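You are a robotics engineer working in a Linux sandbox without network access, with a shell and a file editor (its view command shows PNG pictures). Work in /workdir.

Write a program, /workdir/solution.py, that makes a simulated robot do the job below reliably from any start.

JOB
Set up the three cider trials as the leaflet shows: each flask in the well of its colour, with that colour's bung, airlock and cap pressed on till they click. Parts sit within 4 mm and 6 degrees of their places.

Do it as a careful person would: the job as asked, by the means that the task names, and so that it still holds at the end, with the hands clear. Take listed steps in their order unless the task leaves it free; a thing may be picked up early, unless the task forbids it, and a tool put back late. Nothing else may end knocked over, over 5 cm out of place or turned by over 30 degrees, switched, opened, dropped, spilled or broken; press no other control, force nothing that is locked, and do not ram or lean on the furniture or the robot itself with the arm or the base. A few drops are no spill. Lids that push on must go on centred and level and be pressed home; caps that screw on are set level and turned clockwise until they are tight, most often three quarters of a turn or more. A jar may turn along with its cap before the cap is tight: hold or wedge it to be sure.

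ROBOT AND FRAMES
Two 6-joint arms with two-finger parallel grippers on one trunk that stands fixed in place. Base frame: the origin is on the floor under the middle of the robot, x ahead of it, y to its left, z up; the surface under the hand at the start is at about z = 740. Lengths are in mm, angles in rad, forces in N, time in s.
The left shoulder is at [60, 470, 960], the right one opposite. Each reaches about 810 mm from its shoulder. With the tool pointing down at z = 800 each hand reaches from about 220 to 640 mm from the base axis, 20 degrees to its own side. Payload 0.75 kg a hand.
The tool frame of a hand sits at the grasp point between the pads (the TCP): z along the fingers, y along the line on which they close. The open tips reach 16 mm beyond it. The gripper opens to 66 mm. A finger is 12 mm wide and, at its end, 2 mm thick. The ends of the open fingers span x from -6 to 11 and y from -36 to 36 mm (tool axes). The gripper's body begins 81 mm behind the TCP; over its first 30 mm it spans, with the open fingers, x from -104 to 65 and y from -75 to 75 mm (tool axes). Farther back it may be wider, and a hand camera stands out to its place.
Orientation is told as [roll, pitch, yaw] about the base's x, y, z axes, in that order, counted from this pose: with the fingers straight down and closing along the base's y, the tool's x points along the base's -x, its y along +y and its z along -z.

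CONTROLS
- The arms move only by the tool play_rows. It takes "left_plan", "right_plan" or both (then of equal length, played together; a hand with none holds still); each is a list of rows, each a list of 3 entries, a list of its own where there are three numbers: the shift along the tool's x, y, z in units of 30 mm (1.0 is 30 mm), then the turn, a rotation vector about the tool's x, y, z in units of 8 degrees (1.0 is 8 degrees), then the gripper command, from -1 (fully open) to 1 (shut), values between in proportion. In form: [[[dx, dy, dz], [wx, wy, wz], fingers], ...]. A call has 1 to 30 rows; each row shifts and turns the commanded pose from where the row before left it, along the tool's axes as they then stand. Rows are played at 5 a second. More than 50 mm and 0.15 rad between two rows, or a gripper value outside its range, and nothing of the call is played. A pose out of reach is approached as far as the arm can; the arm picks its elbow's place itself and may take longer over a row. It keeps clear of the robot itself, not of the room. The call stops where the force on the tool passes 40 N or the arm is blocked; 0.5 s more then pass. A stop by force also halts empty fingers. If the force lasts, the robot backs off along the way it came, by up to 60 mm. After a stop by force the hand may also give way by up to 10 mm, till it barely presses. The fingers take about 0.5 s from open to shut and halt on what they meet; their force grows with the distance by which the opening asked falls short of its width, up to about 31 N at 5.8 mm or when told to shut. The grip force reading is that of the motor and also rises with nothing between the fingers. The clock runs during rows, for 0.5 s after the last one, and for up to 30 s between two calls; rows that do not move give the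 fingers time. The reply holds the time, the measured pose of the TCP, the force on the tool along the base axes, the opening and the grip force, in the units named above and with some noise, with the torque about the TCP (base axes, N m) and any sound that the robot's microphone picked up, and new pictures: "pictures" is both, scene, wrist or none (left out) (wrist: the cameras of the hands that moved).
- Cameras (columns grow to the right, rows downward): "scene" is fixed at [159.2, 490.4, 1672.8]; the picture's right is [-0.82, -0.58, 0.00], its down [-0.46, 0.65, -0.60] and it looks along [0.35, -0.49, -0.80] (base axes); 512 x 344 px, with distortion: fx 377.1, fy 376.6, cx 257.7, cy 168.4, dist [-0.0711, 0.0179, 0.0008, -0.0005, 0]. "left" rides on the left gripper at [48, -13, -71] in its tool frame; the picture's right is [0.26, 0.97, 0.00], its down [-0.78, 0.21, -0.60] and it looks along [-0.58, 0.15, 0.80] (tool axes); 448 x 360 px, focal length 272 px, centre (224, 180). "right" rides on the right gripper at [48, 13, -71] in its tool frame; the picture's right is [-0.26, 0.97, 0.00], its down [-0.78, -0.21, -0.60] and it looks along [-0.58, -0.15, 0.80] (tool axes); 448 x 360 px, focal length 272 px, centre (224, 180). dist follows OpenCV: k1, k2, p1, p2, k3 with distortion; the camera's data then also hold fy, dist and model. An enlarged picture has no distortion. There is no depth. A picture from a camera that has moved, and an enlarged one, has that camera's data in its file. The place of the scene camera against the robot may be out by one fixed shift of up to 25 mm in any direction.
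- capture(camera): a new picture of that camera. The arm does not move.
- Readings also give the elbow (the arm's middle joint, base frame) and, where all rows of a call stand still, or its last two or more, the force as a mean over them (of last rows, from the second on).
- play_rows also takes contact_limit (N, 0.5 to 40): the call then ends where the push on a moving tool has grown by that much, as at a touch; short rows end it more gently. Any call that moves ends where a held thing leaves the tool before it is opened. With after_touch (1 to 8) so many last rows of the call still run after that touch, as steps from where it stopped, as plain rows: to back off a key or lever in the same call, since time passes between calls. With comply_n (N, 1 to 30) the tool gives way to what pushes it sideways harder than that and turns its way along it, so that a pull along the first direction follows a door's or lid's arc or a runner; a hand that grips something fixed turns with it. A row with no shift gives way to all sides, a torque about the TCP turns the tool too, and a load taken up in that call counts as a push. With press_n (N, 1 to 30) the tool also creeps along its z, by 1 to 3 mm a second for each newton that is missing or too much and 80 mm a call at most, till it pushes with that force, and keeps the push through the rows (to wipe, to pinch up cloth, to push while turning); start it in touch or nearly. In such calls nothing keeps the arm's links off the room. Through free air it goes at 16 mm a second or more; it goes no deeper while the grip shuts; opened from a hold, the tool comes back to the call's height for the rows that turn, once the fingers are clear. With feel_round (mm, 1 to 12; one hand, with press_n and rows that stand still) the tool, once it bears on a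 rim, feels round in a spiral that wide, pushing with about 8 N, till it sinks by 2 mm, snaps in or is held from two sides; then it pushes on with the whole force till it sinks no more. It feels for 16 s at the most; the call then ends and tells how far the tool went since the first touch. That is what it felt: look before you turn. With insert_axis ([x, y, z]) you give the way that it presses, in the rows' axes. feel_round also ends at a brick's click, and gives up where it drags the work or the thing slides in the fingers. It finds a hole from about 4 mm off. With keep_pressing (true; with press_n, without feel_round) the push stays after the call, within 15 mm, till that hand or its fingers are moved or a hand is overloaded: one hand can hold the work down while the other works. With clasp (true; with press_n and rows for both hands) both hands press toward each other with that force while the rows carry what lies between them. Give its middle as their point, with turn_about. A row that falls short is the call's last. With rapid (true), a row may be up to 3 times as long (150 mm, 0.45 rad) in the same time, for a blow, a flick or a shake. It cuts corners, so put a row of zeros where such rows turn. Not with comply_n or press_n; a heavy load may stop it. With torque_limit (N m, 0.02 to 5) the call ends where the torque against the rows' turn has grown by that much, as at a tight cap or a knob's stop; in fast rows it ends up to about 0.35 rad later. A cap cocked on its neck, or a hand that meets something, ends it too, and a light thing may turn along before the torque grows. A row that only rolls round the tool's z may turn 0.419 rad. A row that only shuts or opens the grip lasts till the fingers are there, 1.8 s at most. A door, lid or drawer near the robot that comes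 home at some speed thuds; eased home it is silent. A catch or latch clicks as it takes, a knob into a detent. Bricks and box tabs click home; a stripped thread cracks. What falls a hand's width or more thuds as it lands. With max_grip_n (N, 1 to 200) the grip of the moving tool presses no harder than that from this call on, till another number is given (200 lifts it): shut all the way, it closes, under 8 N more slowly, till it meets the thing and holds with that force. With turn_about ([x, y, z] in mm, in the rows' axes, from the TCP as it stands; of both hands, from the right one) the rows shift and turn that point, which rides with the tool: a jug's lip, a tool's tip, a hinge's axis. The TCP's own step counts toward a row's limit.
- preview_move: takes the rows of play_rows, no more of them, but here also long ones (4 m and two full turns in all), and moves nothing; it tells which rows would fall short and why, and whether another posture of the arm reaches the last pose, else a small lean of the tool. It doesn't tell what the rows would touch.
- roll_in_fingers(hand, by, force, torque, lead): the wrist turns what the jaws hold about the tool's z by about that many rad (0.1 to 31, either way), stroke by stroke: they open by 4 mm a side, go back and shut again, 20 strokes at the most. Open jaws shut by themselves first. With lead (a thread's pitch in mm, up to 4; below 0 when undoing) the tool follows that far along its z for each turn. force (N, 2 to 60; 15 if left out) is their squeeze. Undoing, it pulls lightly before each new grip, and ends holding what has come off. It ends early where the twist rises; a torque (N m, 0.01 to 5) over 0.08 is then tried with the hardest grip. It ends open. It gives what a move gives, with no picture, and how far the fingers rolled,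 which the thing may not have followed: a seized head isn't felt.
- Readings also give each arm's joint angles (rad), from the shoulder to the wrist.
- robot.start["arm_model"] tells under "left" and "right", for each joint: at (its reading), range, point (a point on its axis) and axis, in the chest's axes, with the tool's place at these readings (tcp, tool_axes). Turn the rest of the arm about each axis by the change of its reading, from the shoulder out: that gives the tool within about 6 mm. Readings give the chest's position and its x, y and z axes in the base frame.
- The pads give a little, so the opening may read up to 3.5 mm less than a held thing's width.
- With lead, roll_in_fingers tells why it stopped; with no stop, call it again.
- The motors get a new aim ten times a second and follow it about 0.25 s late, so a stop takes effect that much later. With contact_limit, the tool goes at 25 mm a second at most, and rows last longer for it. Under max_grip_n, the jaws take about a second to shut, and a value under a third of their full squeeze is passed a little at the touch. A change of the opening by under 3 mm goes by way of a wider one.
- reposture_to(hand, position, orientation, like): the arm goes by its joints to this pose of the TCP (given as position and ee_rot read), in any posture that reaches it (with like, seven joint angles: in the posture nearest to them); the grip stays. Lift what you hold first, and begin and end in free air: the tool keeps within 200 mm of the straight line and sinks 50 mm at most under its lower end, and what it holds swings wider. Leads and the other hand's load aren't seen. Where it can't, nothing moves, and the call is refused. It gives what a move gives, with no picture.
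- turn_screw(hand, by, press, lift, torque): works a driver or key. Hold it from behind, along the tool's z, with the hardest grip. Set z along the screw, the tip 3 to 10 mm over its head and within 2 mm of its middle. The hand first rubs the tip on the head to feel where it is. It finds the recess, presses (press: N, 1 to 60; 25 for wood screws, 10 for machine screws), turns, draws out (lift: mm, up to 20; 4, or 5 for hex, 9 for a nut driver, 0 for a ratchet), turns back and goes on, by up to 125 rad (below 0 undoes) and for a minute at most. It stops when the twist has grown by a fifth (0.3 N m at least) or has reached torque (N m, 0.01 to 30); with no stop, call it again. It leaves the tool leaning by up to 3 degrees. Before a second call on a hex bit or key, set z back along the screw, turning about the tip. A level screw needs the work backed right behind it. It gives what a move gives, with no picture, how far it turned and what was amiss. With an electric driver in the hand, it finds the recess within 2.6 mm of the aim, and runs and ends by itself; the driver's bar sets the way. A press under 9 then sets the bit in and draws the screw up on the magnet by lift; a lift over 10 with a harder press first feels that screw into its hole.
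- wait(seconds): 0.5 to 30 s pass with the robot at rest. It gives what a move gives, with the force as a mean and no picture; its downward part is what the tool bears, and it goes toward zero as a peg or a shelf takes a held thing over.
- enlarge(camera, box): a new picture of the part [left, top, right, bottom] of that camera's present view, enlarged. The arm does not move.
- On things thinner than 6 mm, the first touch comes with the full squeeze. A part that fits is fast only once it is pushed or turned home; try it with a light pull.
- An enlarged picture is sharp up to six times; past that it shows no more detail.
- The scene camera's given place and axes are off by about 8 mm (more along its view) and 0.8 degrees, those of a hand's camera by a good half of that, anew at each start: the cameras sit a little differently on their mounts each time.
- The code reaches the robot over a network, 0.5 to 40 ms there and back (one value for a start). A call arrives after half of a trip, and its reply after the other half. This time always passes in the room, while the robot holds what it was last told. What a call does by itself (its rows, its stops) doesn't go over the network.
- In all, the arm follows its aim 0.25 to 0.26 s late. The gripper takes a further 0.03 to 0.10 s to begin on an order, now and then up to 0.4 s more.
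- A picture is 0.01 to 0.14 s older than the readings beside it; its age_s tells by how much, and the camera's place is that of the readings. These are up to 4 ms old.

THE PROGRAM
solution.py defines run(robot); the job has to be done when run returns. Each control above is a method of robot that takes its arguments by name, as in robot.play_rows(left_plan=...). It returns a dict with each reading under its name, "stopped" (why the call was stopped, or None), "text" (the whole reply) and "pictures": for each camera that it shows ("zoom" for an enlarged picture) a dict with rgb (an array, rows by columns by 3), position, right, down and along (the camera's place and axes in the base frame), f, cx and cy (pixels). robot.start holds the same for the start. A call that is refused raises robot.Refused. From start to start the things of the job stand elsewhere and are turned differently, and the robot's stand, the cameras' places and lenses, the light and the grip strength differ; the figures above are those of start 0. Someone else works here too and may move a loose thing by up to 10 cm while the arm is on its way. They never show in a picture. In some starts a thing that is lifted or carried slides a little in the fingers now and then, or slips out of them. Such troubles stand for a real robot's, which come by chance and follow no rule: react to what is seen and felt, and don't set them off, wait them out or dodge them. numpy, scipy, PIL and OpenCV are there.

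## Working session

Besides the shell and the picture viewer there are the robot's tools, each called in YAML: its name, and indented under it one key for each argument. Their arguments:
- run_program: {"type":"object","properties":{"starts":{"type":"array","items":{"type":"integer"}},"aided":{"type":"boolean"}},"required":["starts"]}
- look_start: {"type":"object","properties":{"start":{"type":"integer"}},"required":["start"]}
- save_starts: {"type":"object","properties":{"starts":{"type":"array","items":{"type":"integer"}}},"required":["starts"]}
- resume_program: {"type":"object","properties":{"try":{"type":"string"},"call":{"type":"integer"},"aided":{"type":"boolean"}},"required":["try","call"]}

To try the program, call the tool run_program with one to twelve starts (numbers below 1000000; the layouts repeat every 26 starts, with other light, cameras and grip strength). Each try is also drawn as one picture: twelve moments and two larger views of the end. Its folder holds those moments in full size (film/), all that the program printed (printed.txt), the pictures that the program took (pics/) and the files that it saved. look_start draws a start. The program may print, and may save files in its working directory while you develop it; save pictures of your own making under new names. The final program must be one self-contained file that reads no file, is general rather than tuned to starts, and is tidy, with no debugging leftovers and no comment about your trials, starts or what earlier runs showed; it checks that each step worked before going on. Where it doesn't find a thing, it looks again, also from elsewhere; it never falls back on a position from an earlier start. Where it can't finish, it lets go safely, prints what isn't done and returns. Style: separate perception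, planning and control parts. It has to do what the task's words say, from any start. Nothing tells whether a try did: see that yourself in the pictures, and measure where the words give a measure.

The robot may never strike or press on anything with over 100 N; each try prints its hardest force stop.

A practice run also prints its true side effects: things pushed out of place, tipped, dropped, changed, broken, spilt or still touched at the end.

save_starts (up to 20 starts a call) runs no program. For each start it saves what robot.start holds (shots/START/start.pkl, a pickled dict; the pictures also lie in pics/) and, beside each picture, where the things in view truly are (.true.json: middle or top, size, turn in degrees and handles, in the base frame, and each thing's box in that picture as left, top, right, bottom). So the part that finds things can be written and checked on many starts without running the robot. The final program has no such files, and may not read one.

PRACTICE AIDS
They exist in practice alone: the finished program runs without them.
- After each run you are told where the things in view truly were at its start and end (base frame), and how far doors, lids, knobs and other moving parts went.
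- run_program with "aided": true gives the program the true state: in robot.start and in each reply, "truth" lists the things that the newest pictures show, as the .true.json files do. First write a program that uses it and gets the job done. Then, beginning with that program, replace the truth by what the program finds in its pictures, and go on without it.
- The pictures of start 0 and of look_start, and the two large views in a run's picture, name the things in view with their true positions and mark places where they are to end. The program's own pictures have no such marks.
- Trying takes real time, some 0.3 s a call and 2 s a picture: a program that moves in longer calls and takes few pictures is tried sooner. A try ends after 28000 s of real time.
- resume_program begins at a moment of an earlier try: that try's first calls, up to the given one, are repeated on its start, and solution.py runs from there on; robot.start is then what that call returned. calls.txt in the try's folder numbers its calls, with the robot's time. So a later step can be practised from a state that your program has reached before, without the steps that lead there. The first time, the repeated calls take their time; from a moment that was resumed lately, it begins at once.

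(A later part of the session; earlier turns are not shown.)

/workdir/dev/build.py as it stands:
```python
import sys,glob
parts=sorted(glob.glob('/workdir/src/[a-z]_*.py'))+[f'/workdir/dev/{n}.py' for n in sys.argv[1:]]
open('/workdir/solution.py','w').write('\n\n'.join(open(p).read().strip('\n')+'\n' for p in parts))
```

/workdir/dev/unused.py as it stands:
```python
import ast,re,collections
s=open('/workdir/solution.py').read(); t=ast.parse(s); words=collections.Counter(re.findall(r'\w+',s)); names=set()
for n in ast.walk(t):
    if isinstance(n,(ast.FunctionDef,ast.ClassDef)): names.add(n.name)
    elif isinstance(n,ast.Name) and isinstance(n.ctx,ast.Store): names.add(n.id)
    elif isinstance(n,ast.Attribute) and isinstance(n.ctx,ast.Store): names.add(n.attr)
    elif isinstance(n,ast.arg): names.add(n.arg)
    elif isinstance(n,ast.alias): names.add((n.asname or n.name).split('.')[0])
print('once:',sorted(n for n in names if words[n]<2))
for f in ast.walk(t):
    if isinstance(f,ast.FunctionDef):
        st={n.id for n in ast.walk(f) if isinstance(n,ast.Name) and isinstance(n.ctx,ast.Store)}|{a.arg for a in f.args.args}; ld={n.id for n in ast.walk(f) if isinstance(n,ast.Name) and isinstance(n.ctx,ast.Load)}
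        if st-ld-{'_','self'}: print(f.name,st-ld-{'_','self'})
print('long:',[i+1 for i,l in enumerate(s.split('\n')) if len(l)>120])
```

```bash
cd /workdir; cat src/b_perception.py
```

```text
# ======================================================================================
# Perception
# ======================================================================================

class Lens:
    """How a camera's view maps to its picture."""

    def __init__(self, data):
        self.focal, self.centre = data["f"], np.array([data["cx"], data["cy"]])
        self.size = np.array(data["rgb"].shape[1::-1])

    def project(self, camera, points):
        local = (points - camera[:3, 3]) @ camera[:3, :3]
        return self.centre + self.focal * local[..., :2] / np.maximum(local[..., 2:], 1.0)

    def rays(self, camera, pixels):
        flat = (np.atleast_2d(pixels) - self.centre) / self.focal
        return np.column_stack([flat, np.ones(len(flat))]) @ camera[:3, :3].T

    def on_plane(self, camera, pixel, z):
        """Where the pixel's ray meets the level plane, or None."""
        ray = self.rays(camera, pixel)[0]
        length = (z - camera[2, 3]) / min(ray[2], -1e-6)
        return camera[:3, 3] + ray * length if 0 < length < 1200 else None

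    def contains(self, pixels, border=3):
        return np.all((pixels > border) & (pixels < self.size - border), axis=-1)


class Picture(Lens):
    """A hand camera's picture, with the arms' states when it was taken."""

    def __init__(self, hand, data, states):
        super().__init__(data)
        self.hand, self.states, self.rgb = hand, states, data["rgb"]

    def sort_colours(self, gains):
        """Makes a mask and a map of strength for each colour, and paler masks for glare and lettered labels."""
        smooth = cv2.GaussianBlur((self.rgb * (gains / np.float32(255))).astype(np.float32), (0, 0), 0.6)
        hue, saturation, self.value = cv2.split(cv2.cvtColor(smooth, cv2.COLOR_RGB2HSV))

        def mask(first_hue, last_hue, least_saturation):
            in_range = (hue - first_hue) % 360 < (last_hue - first_hue) % 360
            return (in_range & (saturation > least_saturation) & (self.value > 0.1)).astype(np.uint8)

        self.washed_out = (self.rgb[..., :2].min(axis=-1) > 245).astype(np.uint8)
        self.masks = {"red": mask(340, 13, 0.38), "green": mask(80, 165, 0.22), "blue": mask(200, 245, 0.36),
                      "wood": mask(18, 44, 0.26), "foam": mask(28, 75, 0.1) | self.washed_out}
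        self.pale = {"red": mask(320, 13, 0.2), "green": mask(72, 175, 0.12), "blue": mask(195, 290, 0.2)}
        self.labels = {name: pale & cv2.dilate(self.masks[name], np.ones((21, 21))) for name, pale in self.pale.items()}
        r, g, b = cv2.split(smooth)
        self.strength = {"red": r - 2 * g + b, "green": 2 * g - r - b, "blue": b - (r + g) / 2, "wood": r - b}


def sample(image, pixels):
    return ndimage.map_coordinates(image, [pixels[..., 1] - 0.5, pixels[..., 0] - 0.5],
                                   order=1, mode="nearest", output=np.float32)


def white_balance(images):
    """Gains that make the table grey."""
    pixels = np.vstack([image[::4, ::4].reshape(-1, 3) for image in images]).astype(np.float32)
    top = pixels.max(axis=1)
    grey = np.median(pixels[(np.ptp(pixels, axis=1) < 0.25 * top) & (top > 80) & (top < 245)], axis=0)
    return np.nan_to_num(grey.mean() / grey, nan=1.0)


def find_edges(mask, strength, pixels, normals, reach):
    """How far along each outward normal the mask ends, and whether it does so within reach."""
    steps = np.arange(-reach - 2, reach + 2.01, 0.5)
    lines = pixels[:, None] + normals[:, None] * steps[None, :, None]
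    inside = sample(mask, lines) > 0.5
    leaves = (inside[:, :-1] & ~inside[:, 1:])[:, 4:-4]
    nearest = np.where(leaves, np.abs(steps[4:-5] + 0.25), np.inf).argmin(axis=1) + 4
    window = nearest[:, None] + np.arange(-4, 5)
    fall = np.take_along_axis(-np.diff(sample(strength, lines), axis=1), window, axis=1)
    weight = np.maximum(fall, 0) ** 2 + 1e-9
    return (weight * (steps[window] + 0.25)).sum(axis=1) / weight.sum(axis=1), leaves.any(axis=1)


def polygon_normals(polygon):
    """Outward normals of a convex polygon's sides."""
    sides = np.roll(polygon, -1, axis=0) - polygon
    normals = np.column_stack([sides[:, 1], -sides[:, 0]])
    normals /= np.linalg.norm(normals, axis=1, keepdims=True) + 1e-9
    return normals * np.sign((normals * (polygon - polygon.mean(axis=0))).sum())


def hull_order(pixels):
    return cv2.convexHull(pixels.astype(np.float32), returnPoints=False)[:, 0]


def covered(hull_pixels, pixels, margin):
    """Which pixels lie within the margin of the convex hull of the others."""
    polygon = hull_pixels[hull_order(hull_pixels)]
    normals = polygon_normals(polygon)
    return (pixels @ normals.T - (polygon * normals).sum(axis=1)).max(axis=1) < margin


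def silhouette(sections, project):
    """Points on the outline of a union of convex sections, with its normals in the picture."""
    images = [project(section) for section in sections]
    all_points, all_normals = [], []
    for section, image in zip(sections, images):
        order = hull_order(image)
        corners, polygon = section[order], image[order]
        lengths = np.linalg.norm(np.roll(polygon, -1, axis=0) - polygon, axis=1) + 1e-9
        run = np.concatenate([[0], np.cumsum(lengths)])
        stations = np.linspace(0, run[-1], int(np.clip(run[-1] / 2, 16, 64)), endpoint=False)
        side = np.searchsorted(run, stations, "right") - 1
        share = ((stations - run[side]) / lengths[side])[:, None]
        points = corners[side] * (1 - share) + np.roll(corners, -1, axis=0)[side] * share
        free = np.ones(len(points), bool)
        for neighbour in images:
            if neighbour is not image:
                free &= ~covered(neighbour, project(points), 0.7)
        all_points.append(points[free])
        all_normals.append(polygon_normals(polygon)[side][free])
    return np.vstack(all_points), np.vstack(all_normals)


def ring_outline(project):
    """Both edges of a well's painted ring."""
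    inner, outer = (circle(radius, 0, 40) for radius in RING_RADII)
    normals = [polygon_normals(project(edge)) for edge in (inner, outer)]
    normals = [n + np.roll(n, 1, axis=0) for n in normals]
    normals = np.vstack([-normals[0], normals[1]])
    return np.vstack([inner, outer]), normals / (np.linalg.norm(normals, axis=1, keepdims=True) + 1e-9)


def band_outline(project, eye):
    """The edges of that side of a flask's label which faces the eye."""
    half = np.arccos(min(BAND_RADIUS / max(norm(eye[:2]), 1.0), 0.99))
    low, high = BAND_HEIGHTS

    def on_band(angle, z):
        angle, z = np.broadcast_arrays(azimuth_of(eye) + angle, z)
        return np.column_stack([BAND_RADIUS * np.cos(angle), BAND_RADIUS * np.sin(angle), z])

    arc, post = np.linspace(-0.85, 0.85, 24) * half, np.linspace(low + 3, high - 3, 7)
    edges = [(on_band(arc, z), on_band(arc + 0.02, z), on_band(arc, (low + high) / 2)) for z in (low, high)]
    edges += [(on_band(a, post), on_band(a, post + 1), on_band(a * 0.7, post)) for a in (-half, half)]
    points, ahead, inward = (np.vstack(part) for part in zip(*edges))
    along = project(ahead) - project(points)
    normals = np.column_stack([along[:, 1], -along[:, 0]]) / (np.linalg.norm(along, axis=1)[:, None] + 1e-9)
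    return points, normals * np.sign((normals * (project(points) - project(inward))).sum(axis=1))[:, None]


def airlock_outline(project, eye):
    """Stem and collar, and which of their points the clear cup leaves bare. Seen from the cup's open end,
    the outline is rather that of the bell inside."""
    airlock, (radius, top) = SHAPES["airlock"], CUP[-1]
    points, normals = silhouette(airlock.marks, project)
    bare = ~airlock.body[-1].hides(eye, points, 0.3)
    if eye[2] > top + 20:
        bell, bell_normals = silhouette([revolved(BELL, 36)], project)
        at_mouth = bell + (eye - bell) * (top - bell[:, 2:]) / (eye[2] - bell[:, 2:])
        seen = np.linalg.norm(at_mouth[:, :2], axis=1) < radius - 1.5
        if seen.mean() > 0.25:
            return np.vstack([points[bare], bell[seen]]), np.vstack([normals[bare], bell_normals[seen]]), True
    return points, normals, bare


@dataclass
class Scene:
    """What can keep a thing's outline from being seen: solids, and parts of its own colour."""
    solids: list
    same_colour: list = field(default_factory=list)


def outline(kind, pose, picture, camera, scene):
    """The outline of a thing's coloured parts: local points, normals, and which are in sight."""
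    def project(local):
        return picture.project(camera, transform(pose, local))

    eye, bare = transform(inverse(pose), camera[:3, 3]), True
    if kind == "well":
        points, normals = ring_outline(project)
    elif kind == "flask":
        points, normals = band_outline(project, eye)
        bare = np.arctan2(eye[2] - BAND_HEIGHTS[0], norm(eye[:2]) - BAND_RADIUS) < 68 * DEG
    elif kind == "airlock":
        points, normals, bare = airlock_outline(project, eye)
    else:
        points, normals = silhouette(SHAPES[kind].marks, project)
    pixels, placed = project(points), transform(pose, points)
    in_sight = bare & picture.contains(pixels) & ((placed - camera[:3, 3]) @ camera[:3, 2] > 20)
    ray = placed.mean(axis=0) - camera[:3, 3]
    spread = np.linalg.norm(points - points.mean(axis=0), axis=1).max()
    for solid in scene.solids:
        towards = solid.centre - camera[:3, 3]
        if norm(towards - ray * np.clip(towards @ ray / (ray @ ray), 0, 1)) < solid.radius + spread + 2:
            in_sight &= ~solid.hides(camera[:3, 3], placed, 0.5)
    for mark in scene.same_colour:
        if np.all((mark - camera[:3, 3]) @ camera[:3, 2] > 20):
            in_sight &= ~covered(picture.project(camera, mark), pixels, 2.0)
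    return points, normals, in_sight


def nudged(pose, change):
    """The pose shifted in its parent's frame and tipped about its own x and y."""
    return make_pose(pose[:3, 3] + change[:3], pose[:3, :3] @ rotation([change[3], change[4], 0]))


# The share of an outline that must lie on edges: for a thing that is expected there, and for a new find.
MATCH_TO_TRACK = {"flask": 0.5, "stand": 0.6, "well": 0.7, "bung": 0.62, "airlock": 0.68, "cap": 0.58}
MATCH_TO_FIND = {"flask": 0.6, "stand": 0.7, "well": 0.8, "bung": 0.8, "airlock": 0.8, "cap": 0.8}


@dataclass
class Sighting:
    """A shape fitted to a picture, with the edges that bear it out."""
    kind: str
    colour: str
    pose: np.ndarray
    points: np.ndarray
    normals: np.ndarray
    edges: np.ndarray
    scale: float
    swelling: float
    in_sight: float
    match: float
    vividness: float

    @property
    def clear(self):
        return self.in_sight > 0.85 and self.scale > 1.3

    @property
    def tumbled(self):
        return self.pose[2, 2] < (-0.7 if self.kind in ("airlock", "stand") else 0.7)

    @property
    def convincing(self):
        flawless = self.match > 0.95 and self.kind in ("bung", "cap")
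        return (self.match > MATCH_TO_FIND[self.kind] and self.in_sight > (0.35 if flawless else 0.5)
                and abs(self.swelling) < 0.8 + 0.6 * self.scale and (self.clear or not self.tumbled))

    @property
    def score(self):
        return self.match + 0.25 * self.in_sight + self.vividness - 0.04 * self.tumbled


def fit_outline(kind, colour, guess, spread, reach, picture, camera, scene):
    """Moves the guess, within about its spread, till its outline lies on the picture's edges."""
    middle = transform(guess, SHAPES[kind].marks[-1].mean(axis=0))
    depth = (middle - camera[:3, 3]) @ camera[:3, 2]
    if depth < 40:
        return None
    scale = picture.focal / depth
    mask = picture.labels[colour] if kind == "flask" else picture.masks[colour]
    if kind in ("flask", "stand"):
        mask = cv2.morphologyEx(mask, cv2.MORPH_CLOSE, np.ones((int(3 * scale) * 2 + 3,) * 2, np.uint8))
    tolerance = max(1.3, (1.6 if kind in ("flask", "stand") else 0.9) * scale)
    reaches = np.geomspace(max(reach * scale, 2 * tolerance), 1.5 * tolerance, 6)
    change, spread = np.zeros(6), np.append(spread, 0.6 + 0.3 * scale)
    for step, span in enumerate([*reaches, tolerance]):
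        pose = nudged(guess, change)
        points, normals, in_sight = outline(kind, pose, picture, camera, scene)
        if in_sight.sum() < 8:
            return None
        points, normals = points[in_sight], normals[in_sight]
        pixels = picture.project(camera, transform(pose, points))
        where = picture.strength[colour], pixels + normals * change[5], normals, span
        offsets, found = find_edges(mask, *where)
        if kind in ("bung", "cap"):
            pale_offsets, pale_found = find_edges(picture.pale[colour], *where)
            offsets, found = np.where(found, offsets, pale_offsets), found | pale_found
        if found.sum() < 8:
            return None
        if step == len(reaches):
            break
        slopes = np.column_stack([
            ((picture.project(camera, transform(nudged(guess, change + d), points)) - pixels)
             * normals).sum(axis=1) / d.sum() for d in np.diag([0.1, 0.1, 0.1, 1e-3, 1e-3, 0])[:5]]
            + [np.ones(len(points))])
        weights = found / (1 + (offsets / (0.5 * span)) ** 2) * 24 / len(points) / (0.2 * span) ** 2
        normal = slopes.T @ (slopes * weights[:, None]) + np.diag(spread ** -2.0)
        change += np.linalg.solve(normal, slopes.T @ (weights * offsets) - change / spread ** 2)
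    found &= np.abs(offsets) < tolerance
    edges = pixels + normals * (offsets + change[5])[:, None]
    vividness = sample(picture.strength[colour], edges - normals * 2.5 * scale).mean()
    return Sighting(kind, colour, pose, points[found], normals[found], edges[found],
                    scale, change[5], in_sight.mean(), found.mean(), vividness)


def shows_colour(kind, colour, pose, picture, camera, scene):
    """Whether the picture has a part's colour just inside most of the outline that it would have."""
    points, normals, in_sight = outline(kind, pose, picture, camera, scene)
    inside = picture.project(camera, transform(pose, points)) - 3 * normals
    return sample(picture.pale[colour], inside[in_sight]).mean() > 0.75


def end_looks_right(sighting, picture, camera, strictly):
    """Whether that end of a bung or cap which faces the camera is holed, plain or hollow, as it should be.

    None if the view is too flat to tell. Only if taken strictly is a cap's top checked for being hollow.
    """
    slant = angle_between(sighting.pose[:3, 2], camera[:3, 3] - sighting.pose[:3, 3])
    if abs(slant - 90 * DEG) < 22 * DEG:
        return None
    on_top = slant < 90 * DEG

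    def shades(*radii):
        rings = revolved([(radius, SHAPES[sighting.kind].height * on_top) for radius in radii])
        return sample(picture.value, picture.project(camera, transform(sighting.pose, rings)))

    holed = np.percentile(shades(1, 3), 25) < 0.8 * np.median(shades(11 if on_top else 7.5))
    darkest, brightest = np.percentile(shades(7.5, 10, 12, 14), [10, 90])
    hollow = darkest < 0.7 * brightest
    if sighting.kind == "bung":
        return bool(holed)
    return bool(not (holed or strictly and hollow) if on_top else hollow)


def shows_foam(sighting, picture, camera):
    """Whether the foam on the cider is where a sighted flask would have it."""
    pixels = picture.project(camera, transform(sighting.pose, revolved([(14, FOAM_HEIGHT), (28, FOAM_HEIGHT)])))
    return (sample(picture.masks["foam"], pixels) * picture.contains(pixels)).mean() > 0.45


def foam_is_elsewhere(pose, picture, camera):
    """Whether a picture from close above a flask in that pose lacks the rim of its foam, and not for glare."""
    inner, outer = (picture.project(camera, transform(pose, circle(radius, FOAM_HEIGHT, 72))) for radius in (27, 46))
    framed = picture.contains(inner) & picture.contains(outer)
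    if framed.sum() < 8:
        return False
    inner, outer = inner[framed], outer[framed]
    within, without = (np.column_stack([sample(plane, ring) for plane in cv2.split(picture.rgb)])
                       for ring in (inner, outer))
    differs = np.linalg.norm(without - np.median(within, axis=0), axis=1) > 30
    return np.mean(np.maximum(sample(picture.masks["foam"], inner) * differs, sample(picture.washed_out, inner))) < 0.4


def resting_spread(pose, across, height, tilt):
    return np.array([across, across, height, tilt, 0.5 if is_lying(pose) else tilt])


def on_table(position):
    return all(low < value < high for value, (low, high) in zip(position, TABLE_AREA))


def template_guesses(kind, mask, picture, camera):
    """Places where the mask, seen from above, looks most like a well's ring or like the stand."""
    cell = 3.0
    xs, ys = (np.arange(low, high, cell) for low, high in TABLE_AREA)
    z = TABLE + {"well": RACK_HEIGHT, "stand": 17}[kind]
    grid = np.stack(np.meshgrid(xs, ys, [z], indexing="ij"), axis=-1)[:, :, 0]
    pixels = picture.project(camera, grid)
    above = sample(mask, pixels) * picture.contains(pixels)
    u, v = np.mgrid[-36:37, -36:37] * cell
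    guesses = []
    for azimuth in np.arange(0, np.pi, 10 * DEG) if kind == "stand" else [0.0]:
        if kind == "stand":
            c, s = np.cos(azimuth), np.sin(azimuth)
            beyond = np.maximum(np.abs(u * c + v * s) - 85, np.abs(v * c - u * s) - 26)
        else:
            beyond = np.abs(np.hypot(u, v) - np.mean(RING_RADII)) - 4
        core, surround = beyond < 0, (beyond > 6) & (beyond < 18)
        response = cv2.filter2D(above, -1, (core / core.sum() - surround / surround.sum()).astype(np.float32))
        i, j = np.unravel_index(response.argmax(), response.shape)
        guesses.append((response[i, j], resting_pose(kind, (xs[i], ys[j]), azimuth)))
    strength, pose = max(guesses, key=lambda guess: guess[0])
    return [pose] if strength > (0.5 if kind == "stand" else 0.15) else []


def patches(mask, picture, camera, height, least, most):
    """The mask's patches whose area (mm2) at that height is within bounds: their pixels, place and scale."""
    _, labels, stats, centroids = cv2.connectedComponentsWithStats(mask)
    for label in np.nonzero(stats[1:, cv2.CC_STAT_AREA] >= 20)[0] + 1:
        spot = picture.on_plane(camera, centroids[label] + 0.5, height)
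        if spot is not None and on_table(spot):
            scale = picture.focal / ((spot - camera[:3, 3]) @ camera[:3, 2])
            if least < stats[label, cv2.CC_STAT_AREA] / scale ** 2 < most:
                yield (labels == label).astype(np.uint8), spot, scale


def flask_guesses(floor, mask, picture, camera):
    """Places on a level floor where a flask's label could explain a patch of the mask."""
    mask = cv2.morphologyEx(mask, cv2.MORPH_CLOSE, np.ones((5, 5), np.uint8))
    return [resting_pose("flask", spot + turn_z(azimuth_of(spot - camera[:3, 3])) @ [28, side, 0], floor=floor)
            for _, spot, _ in patches(mask, picture, camera, floor + np.mean(BAND_HEIGHTS), 200, 4000)
            for side in (0, -22, 22)]


def part_guesses(kind, tilts, floor, mask, picture, camera):
    """Poses on a level floor in which a part could explain the thickest places of the mask's patches."""
    middle = UP * {"bung": 22, "airlock": 21, "cap": 11}[kind]
    least_area, thinnest, directions = (70, 3, 16) if kind == "airlock" else (350, 7, 8)
    resting = [(resting_pose(kind, (0, 0), azimuth, floor, tilt), middle)
               for tilt in tilts for azimuth in azimuths_for(tilt, directions)]
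    standing = [(make_pose(UP * (floor + 4)), UP * z) for z in (20, 61) if kind == "airlock" and floor == TABLE]
    guesses = []
    for patch, _, scale in patches(mask, picture, camera, floor + 16, least_area, 3000):
        depth = cv2.distanceTransform(patch, cv2.DIST_L2, 5) / scale
        for _ in range(3):
            row, column = np.unravel_index(depth.argmax(), depth.shape)
            thickness = depth.max()
            if thickness < thinnest:
                break
            for pose, point in resting * int(kind != "airlock" or thickness < 13) + standing * int(thickness < 17):
                spot = picture.on_plane(camera, [column + 0.5, row + 0.5], transform(pose, point)[2])
                if spot is not None:
                    guesses.append(shifted(pose, spot - transform(pose, point)))
            cv2.circle(depth, (int(column), int(row)), int(max(24, 1.6 * thickness) * scale), 0, -1)
    return guesses


def finger_edges(darkest, picture, mount, reach):
    """Outline points of the open fingertips in the tool frame, their normals and their edges."""
    points, normals = [], []
    for frame in finger_frames(picture.states[picture.hand].opening):
        tip, tip_normals = silhouette([transform(frame, FINGER_END)], lambda p: picture.project(mount, p))
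        near_end = tip[:, 2] > -14
        points.append(tip[near_end])
        normals.append(tip_normals[near_end])
    points, normals = np.vstack(points), np.vstack(normals)
    pixels = picture.project(mount, points)
    level = cv2.threshold((darkest * 255).clip(0, 255).astype(np.uint8), 0, 255, cv2.THRESH_OTSU)[0] / 255
    offsets, found = find_edges((darkest < level).astype(np.uint8), -darkest, pixels, normals, reach)
    found &= picture.contains(pixels)
    return points[found], normals[found], (pixels + normals * offsets[:, None])[found]


def triangulate(shots):
    """Points in space from the features that pairs of pictures share; shots are (picture, camera)."""
    sift, matcher = cv2.SIFT_create(), cv2.BFMatcher()
    features = []
    for picture, camera in shots:
        keys, descriptors = sift.detectAndCompute(cv2.cvtColor(picture.rgb, cv2.COLOR_RGB2GRAY), None)
        if len(keys) > 10:
            rays = picture.rays(camera, np.array([key.pt for key in keys]) + 0.5)
            features.append((camera[:3, 3], rays / np.linalg.norm(rays, axis=1, keepdims=True), descriptors))
    points = []
    for (eye_a, rays_a, seen_a), (eye_b, rays_b, seen_b) in itertools.combinations(features, 2):
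        for best, second in matcher.knnMatch(seen_a, seen_b, k=2):
            a, b = rays_a[best.queryIdx], rays_b[best.trainIdx]
            if best.distance < 0.8 * second.distance and a @ b < np.cos(8 * DEG):
                lengths = np.linalg.solve([[1, -a @ b], [a @ b, -1]], [(eye_b - eye_a) @ a, (eye_b - eye_a) @ b])
                ends = eye_a + a * lengths[0], eye_b + b * lengths[1]
                if lengths.min() > 120 and norm(ends[0] - ends[1]) < 5:
                    points.append(np.mean(ends, axis=0))
    return np.reshape(points, (-1, 3))


def find_leaflet(points, rack):
    """The leaning sheet on which most of the raised points behind the rack lie, as a solid, or None."""
    raised = (points[:, 2] > TABLE + 15) & (points[:, 2] < TABLE + LEAFLET_HEIGHT)
    points = points[raised & (points[:, 0] > rack[0] + RACK_REACH + 25)]
    if len(points) < 15:
        return None
    fits = []
    for yaw in np.arange(-35, 35.1, 0.5) * DEG:
        local = points @ turn_z(yaw)
        feet = local[:, 0] - (local[:, 2] - TABLE) * np.tan(LEAFLET_LEAN)
        votes = np.exp(-0.5 * ((feet[:, None] - feet) / 4) ** 2)
        on_sheet = votes[votes.sum(axis=1).argmax()] > 0.2
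        fits.append((votes.sum(axis=1).max(), yaw, np.median(feet[on_sheet]), local[on_sheet, 1]))
    strength, yaw, foot, along = max(fits, key=lambda fit: fit[0])
    if strength < 12:
        return None
    within = (along > along[:, None] - 5) & (along < along[:, None] + LEAFLET_WIDTH - 15)
    first, last = np.percentile(along[within[within.sum(axis=1).argmax()]], [2, 98])
    sides = (min(last + 15 - LEAFLET_WIDTH, first - 15), max(first - 15 + LEAFLET_WIDTH, last + 15))
    top = box((foot + LEAFLET_HEIGHT * np.tan(LEAFLET_LEAN),), sides, (TABLE + LEAFLET_HEIGHT,))
    return Solid(np.vstack([box((foot, foot + LEAFLET_DEPTH), sides, (TABLE,)), top]) @ turn_z(yaw).T)
```

```bash
cd /workdir && ls dev | head -100 && cp -r src dev/src_039 && python dev/build.py && cp solution.py dev/final_039.py && wc solution.py && diff dev/final_037.py solution.py; python dev/unused.py
```

```text
a.png
arg.txt
ba0.py
base.py
build.py
c1.txt
c2.txt
cache.pkl
cache.py
cases.pkl
chk.py
cl.py
colstat.py
cover.py
crops.py
cv0.py
cv1.py
cvres_a_0.pkl
cvres_a_1.pkl
cvres_b_[.pkl
cvres_c_[.pkl
drop.py
e1.py
e2.py
e3.py
early.py
ed.py
ends.py
ex.sh
far1.py
far2.py
far3.py
far4.py
fdrop.py
ff.py
final_037.py
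fitfinger.py
fitflask.py
fitshape.py
fitshape2.py
fl.py
fl2.py
fl3.py
fo1.py
fr.py
fr2.py
fric.py
fric2.py
fric3.py
fric4.py
full.py
g.png
grip.py
hl.py
hl2.py
hl3.py
hl_027.pkl
hl_029.pkl
hl_030.pkl
jumps.py
kin0.py
lagan.py
lay.py
layouts.pkl
lf.pkl
lf1.py
lf2.py
lf3.py
load.py
lr.py
lr2.py
m.png
m0.png
m1.png
m2.png
mklay.py
mklay2.py
mont.py
montage.py
mv.py
nc.py
nud.py
o1.txt
o2.txt
old.py
p1.py
p2.py
p3.py
p4.py
p5.py
p6.py
pb.py
pic.py
pk.py
poses5.pkl
prof.out
q4.py
q5.py
q6.py
q7.py
  2733  15230 134283 solution.py
1619c1619
<     A flask is kept upright, and as low as the rack allows, so that it would not fall far.
---
>     What the hand holds is kept low, so that it would not fall far, and a flask is kept upright.
1628a1629
>         self.low = self.arm.tool()[2, 3]
1694c1695
<         if self.flask is not None:
---
>         if len(self.load):
1733a1735
>     CLEAR_OF_EDGE = 400.0
1815c1817,1818
<         """Resting poses that suit a grip, in front of the rack and beside it, and how crowded each one is."""
---
>         """Resting poses that suit a grip, in front of the rack and beside it, and how awkward each one is:
>         crowded, or so near the table's edge that a part which slipped on its way could roll off."""
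1827c1830
<                     yield pose, max(45 - gap, 0) / 20
---
>                     yield pose, max(45 - gap, 0) / 20 + max(self.CLEAR_OF_EDGE - x, 0) / 80 * (thing.kind in PARTS)
1833c1836
<         for pose, crowding in self.free_spots(thing, grip, Room(now.solids + later.solids)):
---
>         for pose, penalty in self.free_spots(thing, grip, Room(now.solids + later.solids)):
1838,1839c1841,1842
<                 options.append((crowding + spot.bounds(hand)[0] + onward, crowding, spot, again))
<         for bound, crowding, spot, again in sorted(options, key=lambda option: option[0])[:80]:
---
>                 options.append((penalty + spot.bounds(hand)[0] + onward, penalty, spot, again))
>         for bound, penalty, spot, again in sorted(options, key=lambda option: option[0])[:80]:
1842c1845
<                 cost = crowding + stance.cost + (onward.cost if onward else self.DEAD_END)
---
>                 cost = penalty + stance.cost + (onward.cost if onward else self.DEAD_END)
2058c2061,2065
<     """A step did not work out; it may be tried again."""
---
>     """A step did not work out; it may be tried again. The weight is what that costs of the job's patience."""
> 
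>     def __init__(self, reason, weight=1):
>         super().__init__(reason)
>         self.weight = weight
2419c2426
<             raise Setback(f"the {thing} is nowhere to be seen")
---
>             raise Setback(f"the {thing} is nowhere to be seen", weight=4)
2624c2631
<     TRIES = 7
---
>     PATIENCE = 8
2649c2656,2657
<         for tries_left in reversed(range(self.TRIES)):
---
>         patience = self.PATIENCE
>         while patience > 0:
2653c2661,2662
<                 if not tries_left:
---
>                 patience -= setback.weight
>                 if patience <= 0:
once: ['__str__']
long: []
```

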